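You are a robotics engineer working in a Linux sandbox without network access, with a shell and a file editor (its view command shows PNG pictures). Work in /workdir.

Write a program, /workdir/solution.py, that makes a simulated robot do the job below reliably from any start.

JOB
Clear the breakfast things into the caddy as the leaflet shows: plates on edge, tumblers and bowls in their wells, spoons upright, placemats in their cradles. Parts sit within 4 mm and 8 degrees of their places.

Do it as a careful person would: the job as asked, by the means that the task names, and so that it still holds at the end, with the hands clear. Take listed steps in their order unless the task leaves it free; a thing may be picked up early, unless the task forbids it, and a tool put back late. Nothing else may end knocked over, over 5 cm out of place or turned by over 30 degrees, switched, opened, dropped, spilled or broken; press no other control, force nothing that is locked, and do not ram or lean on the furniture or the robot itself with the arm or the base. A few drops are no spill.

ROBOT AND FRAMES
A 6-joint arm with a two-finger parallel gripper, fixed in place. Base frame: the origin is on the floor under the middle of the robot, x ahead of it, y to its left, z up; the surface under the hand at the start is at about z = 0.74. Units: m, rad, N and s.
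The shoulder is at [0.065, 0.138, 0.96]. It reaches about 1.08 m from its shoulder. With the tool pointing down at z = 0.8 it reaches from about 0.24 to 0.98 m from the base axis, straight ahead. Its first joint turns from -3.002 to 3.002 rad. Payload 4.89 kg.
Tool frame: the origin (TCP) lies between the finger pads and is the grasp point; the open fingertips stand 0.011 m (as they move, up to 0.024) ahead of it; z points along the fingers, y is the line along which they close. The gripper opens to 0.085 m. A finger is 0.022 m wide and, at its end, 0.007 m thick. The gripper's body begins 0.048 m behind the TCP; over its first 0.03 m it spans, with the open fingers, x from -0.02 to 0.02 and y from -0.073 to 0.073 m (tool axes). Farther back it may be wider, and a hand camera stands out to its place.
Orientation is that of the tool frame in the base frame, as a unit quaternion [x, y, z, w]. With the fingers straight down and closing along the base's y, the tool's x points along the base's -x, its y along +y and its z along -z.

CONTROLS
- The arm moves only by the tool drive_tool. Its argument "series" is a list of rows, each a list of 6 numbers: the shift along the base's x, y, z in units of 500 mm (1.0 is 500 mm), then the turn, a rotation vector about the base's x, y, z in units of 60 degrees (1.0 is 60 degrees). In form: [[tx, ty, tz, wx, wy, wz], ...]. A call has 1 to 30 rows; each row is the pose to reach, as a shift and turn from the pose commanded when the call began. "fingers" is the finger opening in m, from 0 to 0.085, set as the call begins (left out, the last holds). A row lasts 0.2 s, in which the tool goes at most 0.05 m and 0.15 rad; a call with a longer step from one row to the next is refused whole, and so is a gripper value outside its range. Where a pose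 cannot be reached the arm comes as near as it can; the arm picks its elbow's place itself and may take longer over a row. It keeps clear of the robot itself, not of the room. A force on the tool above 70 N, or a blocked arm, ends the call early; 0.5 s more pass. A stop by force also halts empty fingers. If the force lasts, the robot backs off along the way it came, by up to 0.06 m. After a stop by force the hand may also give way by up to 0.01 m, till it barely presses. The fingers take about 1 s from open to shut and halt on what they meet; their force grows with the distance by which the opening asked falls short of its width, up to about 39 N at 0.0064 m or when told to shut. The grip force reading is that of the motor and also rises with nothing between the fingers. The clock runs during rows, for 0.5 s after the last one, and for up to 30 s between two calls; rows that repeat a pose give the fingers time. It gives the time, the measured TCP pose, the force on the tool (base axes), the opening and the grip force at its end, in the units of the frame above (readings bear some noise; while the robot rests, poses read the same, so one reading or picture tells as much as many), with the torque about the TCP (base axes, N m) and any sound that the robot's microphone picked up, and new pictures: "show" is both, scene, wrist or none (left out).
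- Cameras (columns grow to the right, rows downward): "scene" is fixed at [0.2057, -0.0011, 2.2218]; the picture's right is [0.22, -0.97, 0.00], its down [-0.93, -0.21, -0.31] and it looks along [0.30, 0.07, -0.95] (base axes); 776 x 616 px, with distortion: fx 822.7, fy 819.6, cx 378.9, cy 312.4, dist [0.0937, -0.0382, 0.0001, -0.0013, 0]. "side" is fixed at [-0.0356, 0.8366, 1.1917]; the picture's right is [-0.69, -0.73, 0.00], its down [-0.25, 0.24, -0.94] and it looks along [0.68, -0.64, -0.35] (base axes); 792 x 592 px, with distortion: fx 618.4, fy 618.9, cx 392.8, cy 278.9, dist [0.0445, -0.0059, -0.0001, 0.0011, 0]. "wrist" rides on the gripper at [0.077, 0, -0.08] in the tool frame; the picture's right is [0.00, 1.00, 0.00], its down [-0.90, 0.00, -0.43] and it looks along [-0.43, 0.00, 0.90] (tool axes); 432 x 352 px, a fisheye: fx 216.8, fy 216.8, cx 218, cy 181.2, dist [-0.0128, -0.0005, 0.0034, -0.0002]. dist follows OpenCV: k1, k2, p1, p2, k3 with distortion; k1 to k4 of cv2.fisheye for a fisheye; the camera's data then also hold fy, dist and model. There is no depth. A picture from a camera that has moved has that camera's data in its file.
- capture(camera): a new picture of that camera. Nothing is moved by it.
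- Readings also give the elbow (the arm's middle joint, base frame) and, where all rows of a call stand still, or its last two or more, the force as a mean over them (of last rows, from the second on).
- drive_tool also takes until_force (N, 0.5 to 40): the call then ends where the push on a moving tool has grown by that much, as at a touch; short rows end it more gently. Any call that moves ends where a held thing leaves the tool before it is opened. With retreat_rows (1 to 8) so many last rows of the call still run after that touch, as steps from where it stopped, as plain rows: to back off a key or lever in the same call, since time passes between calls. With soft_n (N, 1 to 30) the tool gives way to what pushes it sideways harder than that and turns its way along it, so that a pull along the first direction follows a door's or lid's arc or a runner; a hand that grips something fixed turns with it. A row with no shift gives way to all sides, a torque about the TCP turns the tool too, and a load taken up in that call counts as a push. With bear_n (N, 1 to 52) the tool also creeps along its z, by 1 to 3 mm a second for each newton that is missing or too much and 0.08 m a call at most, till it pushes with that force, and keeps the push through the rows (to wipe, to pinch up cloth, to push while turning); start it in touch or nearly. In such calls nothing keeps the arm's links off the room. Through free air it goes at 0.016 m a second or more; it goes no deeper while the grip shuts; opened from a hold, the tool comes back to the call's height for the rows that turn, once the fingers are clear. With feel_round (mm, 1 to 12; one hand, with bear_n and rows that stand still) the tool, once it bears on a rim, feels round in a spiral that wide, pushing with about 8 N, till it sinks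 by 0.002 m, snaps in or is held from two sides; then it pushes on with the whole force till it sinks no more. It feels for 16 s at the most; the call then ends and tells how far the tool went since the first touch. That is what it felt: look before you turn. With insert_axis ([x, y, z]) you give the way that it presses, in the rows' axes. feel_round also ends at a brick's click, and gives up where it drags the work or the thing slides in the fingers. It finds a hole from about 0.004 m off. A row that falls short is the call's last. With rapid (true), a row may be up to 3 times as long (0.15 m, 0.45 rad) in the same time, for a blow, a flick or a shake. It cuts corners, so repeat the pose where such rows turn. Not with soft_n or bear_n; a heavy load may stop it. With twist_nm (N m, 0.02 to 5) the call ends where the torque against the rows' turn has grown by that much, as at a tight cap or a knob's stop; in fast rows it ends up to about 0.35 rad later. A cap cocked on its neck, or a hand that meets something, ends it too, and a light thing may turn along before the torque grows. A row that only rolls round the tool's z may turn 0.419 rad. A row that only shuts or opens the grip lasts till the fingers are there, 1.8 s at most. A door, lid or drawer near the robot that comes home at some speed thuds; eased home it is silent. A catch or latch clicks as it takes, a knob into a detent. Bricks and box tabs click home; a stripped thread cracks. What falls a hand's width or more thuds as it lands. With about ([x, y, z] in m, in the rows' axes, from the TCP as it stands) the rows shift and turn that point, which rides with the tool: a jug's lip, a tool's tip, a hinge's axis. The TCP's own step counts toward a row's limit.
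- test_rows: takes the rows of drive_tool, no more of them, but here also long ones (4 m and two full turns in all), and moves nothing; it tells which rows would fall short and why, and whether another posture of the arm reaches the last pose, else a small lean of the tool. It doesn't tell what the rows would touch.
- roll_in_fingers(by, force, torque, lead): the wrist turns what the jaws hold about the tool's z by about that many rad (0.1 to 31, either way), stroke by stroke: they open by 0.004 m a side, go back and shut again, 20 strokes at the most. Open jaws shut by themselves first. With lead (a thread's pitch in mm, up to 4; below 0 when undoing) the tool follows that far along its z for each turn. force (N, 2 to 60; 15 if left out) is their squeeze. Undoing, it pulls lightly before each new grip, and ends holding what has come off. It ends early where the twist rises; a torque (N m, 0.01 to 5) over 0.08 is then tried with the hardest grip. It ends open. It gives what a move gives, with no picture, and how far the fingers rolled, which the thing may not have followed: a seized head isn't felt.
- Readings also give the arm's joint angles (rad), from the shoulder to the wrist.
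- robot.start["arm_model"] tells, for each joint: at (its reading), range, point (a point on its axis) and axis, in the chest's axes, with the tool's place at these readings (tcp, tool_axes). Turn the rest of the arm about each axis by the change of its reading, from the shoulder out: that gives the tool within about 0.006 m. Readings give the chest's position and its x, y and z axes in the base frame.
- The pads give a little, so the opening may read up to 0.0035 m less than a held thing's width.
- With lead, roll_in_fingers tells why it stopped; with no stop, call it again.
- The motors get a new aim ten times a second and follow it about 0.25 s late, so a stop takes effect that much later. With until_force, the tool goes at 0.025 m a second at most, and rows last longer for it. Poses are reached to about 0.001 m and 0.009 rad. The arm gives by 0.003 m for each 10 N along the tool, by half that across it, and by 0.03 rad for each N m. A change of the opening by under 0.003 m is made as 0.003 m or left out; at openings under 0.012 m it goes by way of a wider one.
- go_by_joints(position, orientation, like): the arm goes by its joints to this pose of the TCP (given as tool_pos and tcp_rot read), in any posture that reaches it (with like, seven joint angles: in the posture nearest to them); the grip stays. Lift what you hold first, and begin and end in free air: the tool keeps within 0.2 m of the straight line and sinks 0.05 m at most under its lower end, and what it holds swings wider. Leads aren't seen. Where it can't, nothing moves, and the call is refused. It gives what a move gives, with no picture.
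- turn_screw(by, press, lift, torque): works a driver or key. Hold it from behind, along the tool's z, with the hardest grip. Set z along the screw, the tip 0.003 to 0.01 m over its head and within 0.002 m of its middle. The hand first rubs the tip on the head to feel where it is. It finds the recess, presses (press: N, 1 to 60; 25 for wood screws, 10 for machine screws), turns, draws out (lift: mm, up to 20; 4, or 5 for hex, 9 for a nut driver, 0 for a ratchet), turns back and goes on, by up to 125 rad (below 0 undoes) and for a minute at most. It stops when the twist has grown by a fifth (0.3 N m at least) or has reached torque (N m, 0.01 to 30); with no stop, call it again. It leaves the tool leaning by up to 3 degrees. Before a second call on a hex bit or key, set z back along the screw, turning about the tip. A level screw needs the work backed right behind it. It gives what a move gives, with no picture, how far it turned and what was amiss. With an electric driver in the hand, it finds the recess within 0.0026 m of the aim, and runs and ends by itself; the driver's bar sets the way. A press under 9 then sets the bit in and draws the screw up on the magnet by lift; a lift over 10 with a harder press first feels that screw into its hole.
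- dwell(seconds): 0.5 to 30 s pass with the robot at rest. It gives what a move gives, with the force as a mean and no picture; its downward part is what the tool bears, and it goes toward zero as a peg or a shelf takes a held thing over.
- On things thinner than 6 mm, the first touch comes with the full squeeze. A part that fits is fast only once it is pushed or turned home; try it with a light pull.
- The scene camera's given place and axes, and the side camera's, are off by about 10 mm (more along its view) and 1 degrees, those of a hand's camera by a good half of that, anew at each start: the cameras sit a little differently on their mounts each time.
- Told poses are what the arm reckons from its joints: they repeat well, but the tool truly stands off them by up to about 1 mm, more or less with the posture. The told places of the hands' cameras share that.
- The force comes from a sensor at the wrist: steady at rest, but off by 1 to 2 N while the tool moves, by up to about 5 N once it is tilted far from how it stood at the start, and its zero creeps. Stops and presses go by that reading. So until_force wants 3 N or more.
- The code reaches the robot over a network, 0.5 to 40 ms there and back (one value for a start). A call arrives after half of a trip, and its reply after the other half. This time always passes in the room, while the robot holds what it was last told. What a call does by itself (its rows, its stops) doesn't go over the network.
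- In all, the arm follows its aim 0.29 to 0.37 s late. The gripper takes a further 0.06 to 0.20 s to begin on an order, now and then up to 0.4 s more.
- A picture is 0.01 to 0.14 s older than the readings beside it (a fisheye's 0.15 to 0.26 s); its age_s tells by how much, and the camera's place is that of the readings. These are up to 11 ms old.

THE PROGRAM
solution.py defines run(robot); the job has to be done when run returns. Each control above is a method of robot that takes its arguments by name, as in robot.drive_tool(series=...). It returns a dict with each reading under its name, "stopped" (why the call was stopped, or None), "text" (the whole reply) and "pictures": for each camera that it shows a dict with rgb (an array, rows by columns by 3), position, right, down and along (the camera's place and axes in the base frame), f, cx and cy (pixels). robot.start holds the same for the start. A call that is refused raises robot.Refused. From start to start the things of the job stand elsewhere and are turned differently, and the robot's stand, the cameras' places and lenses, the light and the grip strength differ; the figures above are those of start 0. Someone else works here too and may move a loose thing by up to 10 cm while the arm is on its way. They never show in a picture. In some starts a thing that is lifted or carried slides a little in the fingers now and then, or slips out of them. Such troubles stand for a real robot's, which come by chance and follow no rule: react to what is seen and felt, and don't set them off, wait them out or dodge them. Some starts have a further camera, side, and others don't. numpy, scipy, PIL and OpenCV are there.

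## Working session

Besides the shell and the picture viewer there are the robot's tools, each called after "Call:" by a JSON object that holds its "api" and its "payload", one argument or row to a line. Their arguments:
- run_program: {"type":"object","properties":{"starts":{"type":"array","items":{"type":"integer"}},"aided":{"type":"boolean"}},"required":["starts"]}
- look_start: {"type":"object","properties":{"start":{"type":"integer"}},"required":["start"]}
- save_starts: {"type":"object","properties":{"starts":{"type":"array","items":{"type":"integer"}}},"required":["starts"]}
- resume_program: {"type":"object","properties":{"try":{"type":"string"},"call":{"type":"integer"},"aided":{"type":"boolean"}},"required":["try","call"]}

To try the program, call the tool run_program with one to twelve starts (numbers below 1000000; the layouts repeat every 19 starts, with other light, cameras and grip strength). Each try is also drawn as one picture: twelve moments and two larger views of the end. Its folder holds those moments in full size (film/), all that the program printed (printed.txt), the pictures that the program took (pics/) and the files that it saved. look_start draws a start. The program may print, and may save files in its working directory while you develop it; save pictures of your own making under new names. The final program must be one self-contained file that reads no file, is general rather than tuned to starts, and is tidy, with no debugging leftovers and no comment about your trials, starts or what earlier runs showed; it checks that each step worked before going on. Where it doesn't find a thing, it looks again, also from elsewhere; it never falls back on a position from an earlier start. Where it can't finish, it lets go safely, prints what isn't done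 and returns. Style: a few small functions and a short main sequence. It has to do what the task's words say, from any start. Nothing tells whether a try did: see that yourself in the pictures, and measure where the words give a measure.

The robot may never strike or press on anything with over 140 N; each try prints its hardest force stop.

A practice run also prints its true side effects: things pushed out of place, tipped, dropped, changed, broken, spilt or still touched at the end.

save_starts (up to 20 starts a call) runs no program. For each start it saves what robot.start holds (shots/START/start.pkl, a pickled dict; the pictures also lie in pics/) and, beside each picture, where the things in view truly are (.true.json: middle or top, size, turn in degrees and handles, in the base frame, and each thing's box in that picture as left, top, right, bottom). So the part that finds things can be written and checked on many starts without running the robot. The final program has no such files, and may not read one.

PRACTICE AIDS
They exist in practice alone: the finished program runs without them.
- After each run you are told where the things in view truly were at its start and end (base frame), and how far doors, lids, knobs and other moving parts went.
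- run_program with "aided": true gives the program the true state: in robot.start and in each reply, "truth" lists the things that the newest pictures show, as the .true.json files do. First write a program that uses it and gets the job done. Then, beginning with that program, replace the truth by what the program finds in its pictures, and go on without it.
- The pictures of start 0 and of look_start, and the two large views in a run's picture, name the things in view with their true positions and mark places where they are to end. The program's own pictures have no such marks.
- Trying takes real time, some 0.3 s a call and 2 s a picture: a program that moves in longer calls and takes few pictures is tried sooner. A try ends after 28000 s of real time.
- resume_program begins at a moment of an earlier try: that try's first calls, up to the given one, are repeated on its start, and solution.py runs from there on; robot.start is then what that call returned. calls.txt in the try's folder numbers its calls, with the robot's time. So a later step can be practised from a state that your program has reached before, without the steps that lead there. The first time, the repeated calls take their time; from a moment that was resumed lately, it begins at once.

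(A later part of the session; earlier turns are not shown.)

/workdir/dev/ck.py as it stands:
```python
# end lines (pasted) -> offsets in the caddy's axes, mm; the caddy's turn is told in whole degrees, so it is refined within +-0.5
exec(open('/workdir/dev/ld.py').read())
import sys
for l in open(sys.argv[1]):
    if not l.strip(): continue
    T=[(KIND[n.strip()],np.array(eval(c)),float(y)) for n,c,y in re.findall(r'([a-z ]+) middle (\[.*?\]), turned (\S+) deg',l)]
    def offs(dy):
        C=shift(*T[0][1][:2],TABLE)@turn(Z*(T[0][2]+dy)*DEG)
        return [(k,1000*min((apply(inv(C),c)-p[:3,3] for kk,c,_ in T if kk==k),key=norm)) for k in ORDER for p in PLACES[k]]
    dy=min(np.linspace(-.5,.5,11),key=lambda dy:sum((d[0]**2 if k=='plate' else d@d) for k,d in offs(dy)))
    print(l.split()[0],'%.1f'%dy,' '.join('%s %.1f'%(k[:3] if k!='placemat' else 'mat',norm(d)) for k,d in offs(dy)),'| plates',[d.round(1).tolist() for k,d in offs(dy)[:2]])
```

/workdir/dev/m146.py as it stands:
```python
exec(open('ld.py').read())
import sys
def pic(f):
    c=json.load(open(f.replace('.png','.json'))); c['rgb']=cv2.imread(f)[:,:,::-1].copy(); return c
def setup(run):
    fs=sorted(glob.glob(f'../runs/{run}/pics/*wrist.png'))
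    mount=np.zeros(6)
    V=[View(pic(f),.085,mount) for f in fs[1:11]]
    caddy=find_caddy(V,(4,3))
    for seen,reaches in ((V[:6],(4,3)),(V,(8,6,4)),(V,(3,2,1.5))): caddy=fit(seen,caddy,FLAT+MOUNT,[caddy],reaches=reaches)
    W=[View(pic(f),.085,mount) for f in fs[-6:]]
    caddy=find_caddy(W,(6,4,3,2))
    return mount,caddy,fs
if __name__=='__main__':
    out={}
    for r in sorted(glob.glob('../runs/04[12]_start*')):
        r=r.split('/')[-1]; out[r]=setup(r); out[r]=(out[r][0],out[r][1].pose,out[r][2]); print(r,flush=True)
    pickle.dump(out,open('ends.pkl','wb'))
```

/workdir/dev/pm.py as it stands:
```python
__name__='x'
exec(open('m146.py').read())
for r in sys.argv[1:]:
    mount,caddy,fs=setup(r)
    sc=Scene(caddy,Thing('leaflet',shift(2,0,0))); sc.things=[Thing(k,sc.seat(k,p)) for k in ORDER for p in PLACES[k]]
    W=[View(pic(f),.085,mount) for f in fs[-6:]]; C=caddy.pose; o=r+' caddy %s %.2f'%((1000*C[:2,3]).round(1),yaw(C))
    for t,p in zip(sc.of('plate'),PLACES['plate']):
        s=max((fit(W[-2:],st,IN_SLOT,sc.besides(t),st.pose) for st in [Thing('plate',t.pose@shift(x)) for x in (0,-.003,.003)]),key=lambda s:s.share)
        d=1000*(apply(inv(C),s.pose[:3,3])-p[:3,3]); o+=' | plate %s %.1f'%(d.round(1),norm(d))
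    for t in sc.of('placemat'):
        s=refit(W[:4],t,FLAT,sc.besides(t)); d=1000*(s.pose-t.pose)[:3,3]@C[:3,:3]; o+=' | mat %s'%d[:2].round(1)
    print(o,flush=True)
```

```bash
cd /workdir/dev; cat > e062.txt <<'E'
178 : clearing caddy middle [0.575, 0.179, 0.784], turned -93.0 degrees; breakfast plate middle [0.689, 0.257, 0.841], turned -93.0 degrees; steel curry bowl middle [0.587, 0.121, 0.771], turned 2.0 degrees; steel tumbler middle [0.666, 0.117, 0.794], turned -168.0 degrees; breakfast spoon middle [0.591, 0.303, 0.824], turned 5.0 degrees; rolled placemat middle [0.47, 0.186, 0.769], turned 87.0 degrees; breakfast plate middle [0.657, 0.259, 0.841], turned 83.0 degrees; steel curry bowl middle [0.583, 0.042, 0.771], turned -92.0 degrees; steel tumbler middle [0.661, 0.038, 0.794], turned -94.0 degrees; breakfast spoon middle [0.586, 0.224, 0.824], turned 2.0 degrees; rolled placemat middle [0.522, 0.184, 0.769], turned 86.0 degrees
180 : clearing caddy middle [0.52, -0.022, 0.784], turned -87.0 degrees; breakfast plate middle [0.626, 0.068, 0.841], turned -88.0 degrees; steel curry bowl middle [0.538, -0.079, 0.771], turned -90.0 degrees; steel tumbler middle [0.616, -0.076, 0.794], turned -18.0 degrees; breakfast spoon middle [0.522, 0.102, 0.824], turned 11.0 degrees; rolled placemat middle [0.414, -0.028, 0.769], turned -88.0 degrees; breakfast plate middle [0.594, 0.066, 0.841], turned 96.0 degrees; steel curry bowl middle [0.542, -0.156, 0.771], turned -83.0 degrees; steel tumbler middle [0.619, -0.153, 0.794], turned -6.0 degrees; breakfast spoon middle [0.524, 0.023, 0.824], turned 12.0 degrees; rolled placemat middle [0.467, -0.022, 0.769], turned 92.0 degrees
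181 : clearing caddy middle [0.641, 0.075, 0.784], turned -88.0 degrees; breakfast plate middle [0.748, 0.163, 0.841], turned -89.0 degrees; steel curry bowl middle [0.659, 0.018, 0.771], turned 85.0 degrees; steel tumbler middle [0.737, 0.019, 0.794], turned 132.0 degrees; breakfast spoon middle [0.645, 0.199, 0.824], turned 12.0 degrees; rolled placemat middle [0.535, 0.072, 0.769], turned -88.0 degrees; breakfast plate middle [0.716, 0.162, 0.841], turned -90.0 degrees; steel curry bowl middle [0.663, -0.062, 0.771], turned -70.0 degrees; steel tumbler middle [0.739, -0.057, 0.794], turned -105.0 degrees; breakfast spoon middle [0.649, 0.121, 0.824], turned 7.0 degrees; rolled placemat middle [0.588, 0.073, 0.769], turned 92.0 degrees
183 : clearing caddy middle [0.731, 0.068, 0.784], turned -88.0 degrees; breakfast plate middle [0.838, 0.158, 0.841], turned -98.0 degrees; steel curry bowl middle [0.753, -0.068, 0.771], turned -84.0 degrees; steel tumbler middle [0.827, 0.013, 0.794], turned -89.0 degrees; breakfast spoon middle [0.735, 0.193, 0.824], turned 13.0 degrees; rolled placemat middle [0.626, 0.065, 0.769], turned -88.0 degrees; breakfast plate middle [0.806, 0.157, 0.841], turned 96.0 degrees; steel curry bowl middle [0.75, 0.011, 0.771], turned -89.0 degrees; steel tumbler middle [0.83, -0.065, 0.794], turned 27.0 degrees; breakfast spoon middle [0.736, 0.114, 0.825], turned -142.0 degrees; rolled placemat middle [0.678, 0.068, 0.769], turned 92.0 degrees
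185 : clearing caddy middle [0.658, 0.07, 0.784], turned -90.0 degrees; breakfast plate middle [0.767, 0.155, 0.841], turned 88.0 degrees; steel curry bowl middle [0.673, 0.013, 0.771], turned -87.0 degrees; steel tumbler middle [0.751, 0.012, 0.794], turned -113.0 degrees; breakfast spoon middle [0.664, 0.194, 0.824], turned 9.0 degrees; rolled placemat middle [0.553, 0.07, 0.769], turned 90.0 degrees; breakfast plate middle [0.735, 0.155, 0.841], turned -90.0 degrees; steel curry bowl middle [0.674, -0.067, 0.771], turned -87.0 degrees; steel tumbler middle [0.751, -0.065, 0.794], turned -91.0 degrees; breakfast spoon middle [0.664, 0.115, 0.824], turned 5.0 degrees; rolled placemat middle [0.605, 0.071, 0.769], turned 90.0 degrees
186 : clearing caddy middle [0.707, 0.079, 0.784], turned -95.0 degrees; breakfast plate middle [0.823, 0.155, 0.841], turned -92.0 degrees; steel curry bowl middle [0.719, 0.02, 0.771], turned 39.0 degrees; steel tumbler middle [0.797, 0.014, 0.794], turned -91.0 degrees; breakfast spoon middle [0.724, 0.202, 0.824], turned 4.0 degrees; rolled placemat middle [0.601, 0.087, 0.769], turned -95.0 degrees; breakfast plate middle [0.791, 0.156, 0.841], turned 84.0 degrees; steel curry bowl middle [0.712, -0.059, 0.771], turned -91.0 degrees; steel tumbler middle [0.79, -0.065, 0.794], turned -27.0 degrees; breakfast spoon middle [0.719, 0.124, 0.825], turned 103.0 degrees; rolled placemat middle [0.654, 0.083, 0.769], turned 86.0 degrees
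E
python3 ck.py e062.txt; diff ../solution.py ../old/solution_060.py && echo same
```

```text
178 -0.5 pla 2.8 pla 2.7 tum 1.4 tum 1.0 bow 0.6 bow 0.4 spo 1.4 spo 1.6 mat 1.9 mat 0.8 | plates [[0.2, 2.6, -0.8], [0.1, 2.6, -0.8]]
180 -0.5 pla 3.5 pla 3.5 tum 0.8 tum 1.4 bow 0.6 bow 1.5 spo 0.8 spo 1.2 mat 2.5 mat 1.5 | plates [[-0.3, 3.4, -0.8], [0.3, 3.4, -0.8]]
181 -0.3 pla 3.3 pla 3.3 tum 1.4 tum 1.5 bow 0.4 bow 2.3 spo 0.9 spo 2.6 mat 0.9 mat 0.5 | plates [[0.2, 3.2, -0.8], [0.3, 3.1, -0.8]]
183 0.1 pla 4.0 pla 4.1 tum 1.0 tum 0.4 bow 0.9 bow 1.1 spo 1.5 spo 1.5 mat 2.1 mat 1.1 | plates [[-1.0, 3.8, -0.8], [-1.2, 3.8, -0.8]]
185 0.0 pla 2.7 pla 2.7 tum 1.2 tum 1.7 bow 1.1 bow 0.7 spo 1.2 spo 1.2 mat 1.3 mat 0.8 | plates [[0.0, 2.6, -0.8], [0.0, 2.6, -0.8]]
186 0.4 pla 3.2 pla 3.6 tum 1.0 tum 0.7 bow 0.8 bow 0.9 spo 0.6 spo 1.9 mat 0.8 mat 0.9 | plates [[-0.1, 3.1, -0.8], [1.5, 3.2, -0.8]]
same
```

Call:
{"api": "run_program", "payload": {
  "starts": [196,236,191,192,194,197]
}}

```text
start 196: the program ran to its end; ended at 856 s after 361 calls; force stops 0; side effects: none; picture: runs/063_start196/film.png
truly, at the start (base frame, m): clearing caddy middle [0.7, -0.016, 0.784], turned -89.0 degrees; breakfast plate middle [0.597, 0.28, 0.75], turned -2.0 degrees; steel curry bowl middle [0.749, 0.226, 0.759], turned -102.0 degrees; steel tumbler middle [1.008, 0.216, 0.782], turned -84.0 degrees; breakfast spoon middle [0.884, 0.285, 0.746], turned 82.0 degrees; rolled placemat middle [0.715, 0.446, 0.757], turned 3.0 degrees; breakfast plate middle [0.625, -0.335, 0.75], turned -20.0 degrees; steel curry bowl middle [0.899, -0.052, 0.759], turned 80.0 degrees; steel tumbler middle [0.793, -0.363, 0.782], turned -100.0 degrees; breakfast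 spoon middle [0.869, -0.308, 0.746], turned -95.0 degrees; rolled placemat middle [0.662, -0.514, 0.757], turned -4.0 degrees
truly, at the end (base frame, m): clearing caddy middle [0.7, -0.016, 0.784], turned -89.0 degrees; breakfast plate middle [0.809, 0.069, 0.841], turned -81.0 degrees; steel curry bowl middle [0.718, -0.152, 0.771], turned -104.0 degrees; steel tumbler middle [0.795, -0.073, 0.794], turned -26.0 degrees; breakfast spoon middle [0.707, 0.108, 0.824], turned 10.0 degrees; rolled placemat middle [0.596, -0.017, 0.769], turned 91.0 degrees; breakfast plate middle [0.776, 0.071, 0.841], turned -88.0 degrees; steel curry bowl middle [0.718, -0.072, 0.771], turned 114.0 degrees; steel tumbler middle [0.795, -0.15, 0.794], turned -103.0 degrees; breakfast spoon middle [0.709, 0.029, 0.824], turned 4.0 degrees; rolled placemat middle [0.648, -0.014, 0.769], turned 90.0 degrees
Looking again: stopped in row 30: the held thing left the tool; the commanded pose is now the measured one
Looking again: the placemat may not be where it was put

start 236: the program ran to its end; ended at 672 s after 277 calls; force stops 0; side effects: none; picture: runs/063_start236/film.png
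truly, at the start (base frame, m): clearing caddy middle [0.559, -0.029, 0.784], turned 15.0 degrees; breakfast plate middle [0.453, 0.27, 0.75], turned -95.0 degrees; steel curry bowl middle [0.609, 0.277, 0.759], turned -80.0 degrees; steel tumbler middle [0.85, 0.142, 0.782], turned 164.0 degrees; breakfast spoon middle [0.733, 0.297, 0.746], turned 71.0 degrees; rolled placemat middle [0.596, 0.412, 0.757], turned 1.0 degrees; breakfast plate middle [0.475, -0.335, 0.75], turned -20.0 degrees; steel curry bowl middle [0.642, -0.3, 0.759], turned -92.0 degrees; steel tumbler middle [0.498, -0.584, 0.782], turned 147.0 degrees; breakfast spoon middle [0.73, -0.325, 0.746], turned -80.0 degrees; rolled placemat middle [0.515, -0.486, 0.757], turned 1.0 degrees
truly, at the end (base frame, m): clearing caddy middle [0.559, -0.029, 0.784], turned 15.0 degrees; breakfast plate middle [0.457, 0.024, 0.841], turned -161.0 degrees; steel curry bowl middle [0.687, 0.021, 0.771], turned -80.0 degrees; steel tumbler middle [0.667, 0.095, 0.794], turned 165.0 degrees; breakfast spoon middle [0.513, -0.033, 0.824], turned 106.0 degrees; rolled placemat middle [0.572, -0.081, 0.769], turned 15.0 degrees; breakfast plate middle [0.449, 0.055, 0.841], turned 15.0 degrees; steel curry bowl middle [0.61, 0.001, 0.771], turned -92.0 degrees; steel tumbler middle [0.59, 0.076, 0.794], turned 146.0 degrees; breakfast spoon middle [0.436, -0.055, 0.824], turned 100.0 degrees; rolled placemat middle [0.587, -0.131, 0.769], turned 14.0 degrees

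start 191: the program ran to its end; ended at 779 s after 324 calls; force stops 0; side effects: none; picture: runs/063_start191/film.png
truly, at the start (base frame, m): clearing caddy middle [0.641, 0.028, 0.784], turned -90.0 degrees; breakfast plate middle [0.561, 0.326, 0.75], turned -89.0 degrees; steel curry bowl middle [0.725, 0.28, 0.759], turned -84.0 degrees; steel tumbler middle [0.572, 0.569, 0.782], turned -26.0 degrees; breakfast spoon middle [0.945, 0.208, 0.746], turned 71.0 degrees; rolled placemat middle [0.615, 0.47, 0.757], turned 0.0 degrees; breakfast plate middle [0.575, -0.285, 0.75], turned -20.0 degrees; steel curry bowl middle [0.735, -0.235, 0.759], turned -90.0 degrees; steel tumbler middle [0.749, -0.356, 0.782], turned -95.0 degrees; breakfast spoon middle [0.815, -0.296, 0.746], turned -94.0 degrees; rolled placemat middle [0.739, -0.453, 0.757], turned -7.0 degrees
truly, at the end (base frame, m): clearing caddy middle [0.641, 0.027, 0.784], turned -90.0 degrees; breakfast plate middle [0.749, 0.113, 0.841], turned -91.0 degrees; steel curry bowl middle [0.657, -0.029, 0.771], turned -107.0 degrees; steel tumbler middle [0.735, -0.031, 0.794], turned -26.0 degrees; breakfast spoon middle [0.646, 0.151, 0.824], turned 10.0 degrees; rolled placemat middle [0.534, 0.026, 0.769], turned -89.0 degrees; breakfast plate middle [0.717, 0.113, 0.841], turned 84.0 degrees; steel curry bowl middle [0.657, -0.109, 0.771], turned -86.0 degrees; steel tumbler middle [0.736, -0.108, 0.794], turned -95.0 degrees; breakfast spoon middle [0.649, 0.073, 0.824], turned -1.0 degrees; rolled placemat middle [0.587, 0.028, 0.769], turned 91.0 degrees
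Looking again: stopped in row 8: the held thing left the tool; the commanded pose is now the measured one

start 192: the program ran to its end; ended at 687 s after 295 calls; force stops 0; side effects: none; picture: runs/063_start192/film.png
truly, at the start (base frame, m): clearing caddy middle [0.635, 0.035, 0.784], turned -89.0 degrees; breakfast plate middle [0.572, 0.329, 0.75], turned -90.0 degrees; steel curry bowl middle [0.914, 0.113, 0.759], turned 147.0 degrees; steel tumbler middle [0.877, 0.294, 0.782], turned -168.0 degrees; breakfast spoon middle [0.753, 0.343, 0.746], turned 112.0 degrees; rolled placemat middle [0.73, 0.512, 0.757], turned 6.0 degrees; breakfast plate middle [0.575, -0.285, 0.75], turned -20.0 degrees; steel curry bowl middle [0.735, -0.235, 0.759], turned -90.0 degrees; steel tumbler middle [0.744, -0.356, 0.782], turned -87.0 degrees; breakfast spoon middle [0.821, -0.201, 0.746], turned -75.0 degrees; rolled placemat middle [0.653, -0.433, 0.757], turned 0.0 degrees
truly, at the end (base frame, m): clearing caddy middle [0.635, 0.035, 0.784], turned -89.0 degrees; breakfast plate middle [0.743, 0.122, 0.841], turned -90.0 degrees; steel curry bowl middle [0.653, -0.021, 0.771], turned 147.0 degrees; steel tumbler middle [0.73, -0.021, 0.794], turned -166.0 degrees; breakfast spoon middle [0.639, 0.159, 0.824], turned 11.0 degrees; rolled placemat middle [0.53, 0.033, 0.769], turned 91.0 degrees; breakfast plate middle [0.711, 0.122, 0.841], turned -87.0 degrees; steel curry bowl middle [0.654, -0.1, 0.771], turned -88.0 degrees; steel tumbler middle [0.733, -0.099, 0.794], turned -85.0 degrees; breakfast spoon middle [0.641, 0.08, 0.824], turned 6.0 degrees; rolled placemat middle [0.582, 0.036, 0.769], turned 91.0 degrees

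start 194: the program ran to its end; ended at 767 s after 325 calls; force stops 0; side effects: none; picture: runs/063_start194/film.png
truly, at the start (base frame, m): clearing caddy middle [0.71, 0.182, 0.784], turned -90.0 degrees; breakfast plate middle [0.636, 0.469, 0.75], turned -89.0 degrees; steel curry bowl middle [0.95, 0.258, 0.759], turned 8.0 degrees; steel tumbler middle [0.607, 0.711, 0.782], turned 129.0 degrees; breakfast spoon middle [0.955, 0.448, 0.746], turned 71.0 degrees; rolled placemat middle [0.648, 0.622, 0.757], turned 1.0 degrees; breakfast plate middle [0.625, -0.135, 0.75], turned -20.0 degrees; steel curry bowl middle [0.795, -0.088, 0.759], turned -88.0 degrees; steel tumbler middle [0.784, -0.199, 0.782], turned -95.0 degrees; breakfast spoon middle [0.881, -0.133, 0.746], turned -92.0 degrees; rolled placemat middle [0.708, -0.312, 0.757], turned 4.0 degrees
truly, at the end (base frame, m): clearing caddy middle [0.71, 0.182, 0.784], turned -90.0 degrees; breakfast plate middle [0.819, 0.267, 0.841], turned 93.0 degrees; steel curry bowl middle [0.726, 0.124, 0.771], turned -23.0 degrees; steel tumbler middle [0.804, 0.125, 0.794], turned 128.0 degrees; breakfast spoon middle [0.717, 0.305, 0.824], turned 9.0 degrees; rolled placemat middle [0.605, 0.182, 0.769], turned 90.0 degrees; breakfast plate middle [0.787, 0.267, 0.841], turned 86.0 degrees; steel curry bowl middle [0.728, 0.046, 0.771], turned -84.0 degrees; steel tumbler middle [0.804, 0.048, 0.794], turned -100.0 degrees; breakfast spoon middle [0.717, 0.227, 0.824], turned 2.0 degrees; rolled placemat middle [0.658, 0.182, 0.769], turned 90.0 degrees
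Looking again: the tumbler is not where it was

start 197: the program ran to its end; ended at 686 s after 294 calls; force stops 0; side effects: none; picture: runs/063_start197/film.png
truly, at the start (base frame, m): clearing caddy middle [0.575, 0.179, 0.784], turned -93.0 degrees; breakfast plate middle [0.525, 0.475, 0.75], turned -90.0 degrees; steel curry bowl middle [0.678, 0.515, 0.759], turned 5.0 degrees; steel tumbler middle [0.849, 0.289, 0.782], turned -167.0 degrees; breakfast spoon middle [0.753, 0.395, 0.746], turned 89.0 degrees; rolled placemat middle [0.566, 0.618, 0.757], turned 3.0 degrees; breakfast plate middle [0.525, -0.135, 0.75], turned -20.0 degrees; steel curry bowl middle [0.688, -0.073, 0.759], turned -90.0 degrees; steel tumbler middle [0.689, -0.181, 0.782], turned -96.0 degrees; breakfast spoon middle [0.76, -0.065, 0.746], turned -91.0 degrees; rolled placemat middle [0.648, -0.334, 0.757], turned -9.0 degrees
truly, at the end (base frame, m): clearing caddy middle [0.575, 0.179, 0.784], turned -93.0 degrees; breakfast plate middle [0.689, 0.257, 0.841], turned -93.0 degrees; steel curry bowl middle [0.587, 0.12, 0.771], turned 1.0 degrees; steel tumbler middle [0.665, 0.116, 0.794], turned -164.0 degrees; breakfast spoon middle [0.589, 0.302, 0.824], turned 5.0 degrees; rolled placemat middle [0.469, 0.185, 0.769], turned 87.0 degrees; breakfast plate middle [0.657, 0.26, 0.841], turned 83.0 degrees; steel curry bowl middle [0.582, 0.043, 0.771], turned -108.0 degrees; steel tumbler middle [0.659, 0.036, 0.794], turned -105.0 degrees; breakfast spoon middle [0.584, 0.224, 0.824], turned -2.0 degrees; rolled placemat middle [0.521, 0.182, 0.769], turned 87.0 degrees
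```

```bash
cd /workdir/dev; cat > e063.txt <<'E'
196 : clearing caddy middle [0.7, -0.016, 0.784], turned -89.0 degrees; breakfast plate middle [0.809, 0.069, 0.841], turned -81.0 degrees; steel curry bowl middle [0.718, -0.152, 0.771], turned -104.0 degrees; steel tumbler middle [0.795, -0.073, 0.794], turned -26.0 degrees; breakfast spoon middle [0.707, 0.108, 0.824], turned 10.0 degrees; rolled placemat middle [0.596, -0.017, 0.769], turned 91.0 degrees; breakfast plate middle [0.776, 0.071, 0.841], turned -88.0 degrees; steel curry bowl middle [0.718, -0.072, 0.771], turned 114.0 degrees; steel tumbler middle [0.795, -0.15, 0.794], turned -103.0 degrees; breakfast spoon middle [0.709, 0.029, 0.824], turned 4.0 degrees; rolled placemat middle [0.648, -0.014, 0.769], turned 90.0 degrees
236 : clearing caddy middle [0.559, -0.029, 0.784], turned 15.0 degrees; breakfast plate middle [0.457, 0.024, 0.841], turned -161.0 degrees; steel curry bowl middle [0.687, 0.021, 0.771], turned -80.0 degrees; steel tumbler middle [0.667, 0.095, 0.794], turned 165.0 degrees; breakfast spoon middle [0.513, -0.033, 0.824], turned 106.0 degrees; rolled placemat middle [0.572, -0.081, 0.769], turned 15.0 degrees; breakfast plate middle [0.449, 0.055, 0.841], turned 15.0 degrees; steel curry bowl middle [0.61, 0.001, 0.771], turned -92.0 degrees; steel tumbler middle [0.59, 0.076, 0.794], turned 146.0 degrees; breakfast spoon middle [0.436, -0.055, 0.824], turned 100.0 degrees; rolled placemat middle [0.587, -0.131, 0.769], turned 14.0 degrees
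191 : clearing caddy middle [0.641, 0.027, 0.784], turned -90.0 degrees; breakfast plate middle [0.749, 0.113, 0.841], turned -91.0 degrees; steel curry bowl middle [0.657, -0.029, 0.771], turned -107.0 degrees; steel tumbler middle [0.735, -0.031, 0.794], turned -26.0 degrees; breakfast spoon middle [0.646, 0.151, 0.824], turned 10.0 degrees; rolled placemat middle [0.534, 0.026, 0.769], turned -89.0 degrees; breakfast plate middle [0.717, 0.113, 0.841], turned 84.0 degrees; steel curry bowl middle [0.657, -0.109, 0.771], turned -86.0 degrees; steel tumbler middle [0.736, -0.108, 0.794], turned -95.0 degrees; breakfast spoon middle [0.649, 0.073, 0.824], turned -1.0 degrees; rolled placemat middle [0.587, 0.028, 0.769], turned 91.0 degrees
192 : clearing caddy middle [0.635, 0.035, 0.784], turned -89.0 degrees; breakfast plate middle [0.743, 0.122, 0.841], turned -90.0 degrees; steel curry bowl middle [0.653, -0.021, 0.771], turned 147.0 degrees; steel tumbler middle [0.73, -0.021, 0.794], turned -166.0 degrees; breakfast spoon middle [0.639, 0.159, 0.824], turned 11.0 degrees; rolled placemat middle [0.53, 0.033, 0.769], turned 91.0 degrees; breakfast plate middle [0.711, 0.122, 0.841], turned -87.0 degrees; steel curry bowl middle [0.654, -0.1, 0.771], turned -88.0 degrees; steel tumbler middle [0.733, -0.099, 0.794], turned -85.0 degrees; breakfast spoon middle [0.641, 0.08, 0.824], turned 6.0 degrees; rolled placemat middle [0.582, 0.036, 0.769], turned 91.0 degrees
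194 : clearing caddy middle [0.71, 0.182, 0.784], turned -90.0 degrees; breakfast plate middle [0.819, 0.267, 0.841], turned 93.0 degrees; steel curry bowl middle [0.726, 0.124, 0.771], turned -23.0 degrees; steel tumbler middle [0.804, 0.125, 0.794], turned 128.0 degrees; breakfast spoon middle [0.717, 0.305, 0.824], turned 9.0 degrees; rolled placemat middle [0.605, 0.182, 0.769], turned 90.0 degrees; breakfast plate middle [0.787, 0.267, 0.841], turned 86.0 degrees; steel curry bowl middle [0.728, 0.046, 0.771], turned -84.0 degrees; steel tumbler middle [0.804, 0.048, 0.794], turned -100.0 degrees; breakfast spoon middle [0.717, 0.227, 0.824], turned 2.0 degrees; rolled placemat middle [0.658, 0.182, 0.769], turned 90.0 degrees
197 : clearing caddy middle [0.575, 0.179, 0.784], turned -93.0 degrees; breakfast plate middle [0.689, 0.257, 0.841], turned -93.0 degrees; steel curry bowl middle [0.587, 0.12, 0.771], turned 1.0 degrees; steel tumbler middle [0.665, 0.116, 0.794], turned -164.0 degrees; breakfast spoon middle [0.589, 0.302, 0.824], turned 5.0 degrees; rolled placemat middle [0.469, 0.185, 0.769], turned 87.0 degrees; breakfast plate middle [0.657, 0.26, 0.841], turned 83.0 degrees; steel curry bowl middle [0.582, 0.043, 0.771], turned -108.0 degrees; steel tumbler middle [0.659, 0.036, 0.794], turned -105.0 degrees; breakfast spoon middle [0.584, 0.224, 0.824], turned -2.0 degrees; rolled placemat middle [0.521, 0.182, 0.769], turned 87.0 degrees
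E
python3 ck.py e063.txt; python3 pm.py 062_start183 063_start196 063_start236; cd ..; for r in runs/06[0-3]_*; do cmp -s $r/solution.py solution.py || echo "differs $r"; sed "s|^|$(basename $r): |" $r/printed.txt | cut -c1-110; done; grep -nE "open\(|truth|pickle|print\(" solution.py; python3 -m pyflakes solution.py 2>/dev/null | head
```

```text
196 -0.5 pla 3.6 pla 2.8 tum 0.7 tum 1.5 bow 2.0 bow 0.8 spo 1.2 spo 2.3 mat 3.1 mat 1.7 | plates [[1.0, 3.3, -0.8], [-1.3, 2.4, -0.8]]
236 -0.2 pla 3.0 pla 3.0 tum 0.9 tum 1.7 bow 0.6 bow 0.5 spo 1.4 spo 1.3 mat 0.8 mat 1.1 | plates [[0.1, 2.9, -0.8], [-0.1, 2.9, -0.8]]
191 0.4 pla 2.4 pla 2.4 tum 1.3 tum 0.7 bow 1.5 bow 1.0 spo 1.4 spo 1.9 mat 1.4 mat 1.4 | plates [[-0.2, 2.2, -0.8], [-0.5, 2.2, -0.8]]
192 0.3 pla 3.7 pla 3.7 tum 0.8 tum 1.0 bow 1.3 bow 0.9 spo 0.7 spo 0.5 mat 2.4 mat 0.8 | plates [[0.5, 3.5, -0.8], [-0.3, 3.6, -0.8]]
194 0.3 pla 3.2 pla 3.2 tum 0.4 tum 2.0 bow 0.7 bow 1.3 spo 1.7 spo 0.6 mat 1.8 mat 0.9 | plates [[0.6, 3.0, -0.8], [0.4, 3.0, -0.8]]
197 -0.5 pla 2.8 pla 2.8 tum 0.5 tum 2.0 bow 0.8 bow 1.2 spo 1.1 spo 1.3 mat 0.5 mat 0.7 | plates [[0.2, 2.6, -0.8], [-0.9, 2.5, -0.8]]
062_start183 caddy [731.5  68.6] -87.89 | plate [-1.2  3.5 -0. ] 3.7 | plate [-0.7  3.4 -0. ] 3.5 | mat [-1.6  0.7] | mat [-0.3  0.4]
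063_start196 caddy [700.4 -16. ] -89.47 | plate [ 0.4  3.3 -0. ] 3.3 | plate [-0.8  2.9  0. ] 3.0 | mat [-2.1  1.8] | mat [-0.3  1.2]
063_start236 caddy [559.7 -29.3] 14.50 | plate [-0.9  3.8 -0. ] 3.9 | plate [-0.9  2.8  0. ] 2.9 | mat [-0.9  0.8] | mat [0.9 0.6]
061_start157: Looking again: the tumbler has been moved
061_start157: Looking again: the placemat may not be where it was put
061_start170: Looking again: the tumbler may not be where it was put
061_start173: Looking again: stopped in row 7: the held thing left the tool; the commanded pose is now the mea
061_start174: Looking again: the fingers did not get hold of the plate
061_start174: Looking again: the fingers did not get hold of the placemat
061_start176: Looking again: the tumbler is not where it was
062_start178: Looking again: the bowl is not where it was
062_start180: Looking again: stopped in row 30: the held thing left the tool; the commanded pose is now the me
062_start185: Looking again: stopped in row 9: the held thing left the tool; the commanded pose is now the mea
062_start185: Looking again: the placemat may not be where it was put
063_start191: Looking again: stopped in row 8: the held thing left the tool; the commanded pose is now the mea
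063_start194: Looking again: the tumbler is not where it was
063_start196: Looking again: stopped in row 30: the held thing left the tool; the commanded pose is now the me
063_start196: Looking again: the placemat may not be where it was put
520:def footprint(things):
593:                print(f"One view is left out: {setback}")
891:            hand.area = footprint(scene.besides())
1139:            print(f"Looking again: {setback}")
1152:        print(f"Nothing is cleared away: {setback}")
1164:        print(f"Not done: a {kind} is not in its place")
```

View /workdir/runs/063_start196/film.png

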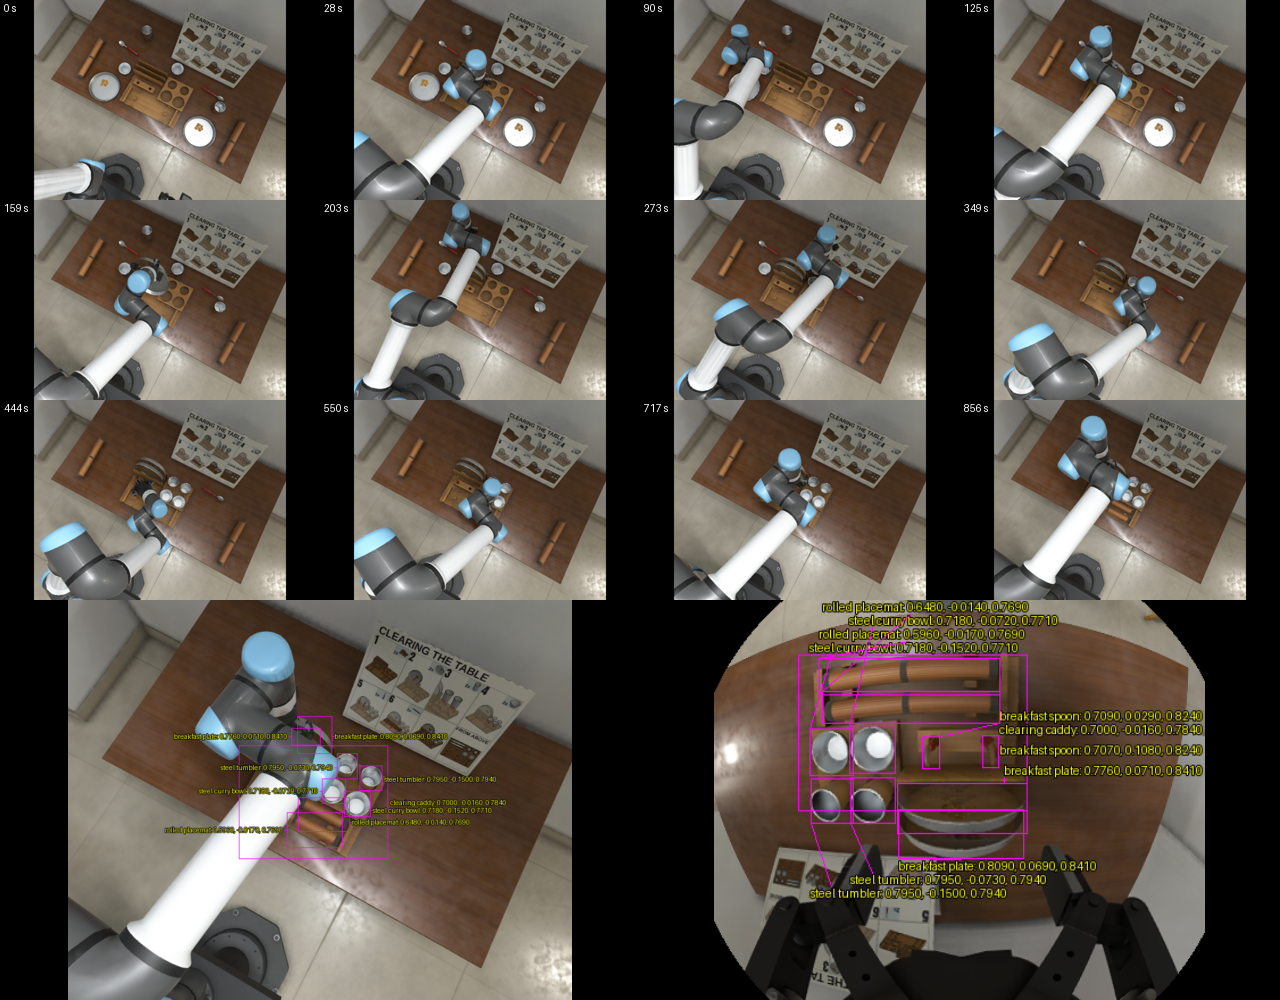

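```bash
cd /workdir && cmp solution.py old/solution_060.py && echo same && python3 -m py_compile solution.py && wc -l solution.py && grep -nE "open\(|pickle|truth|imwrite|imread|np\.load|np\.save" solution.py; ls
```

```text
same
1164 solution.py
__pycache__
dev
old
pics
runs
shots
solution.py
start0
v
```

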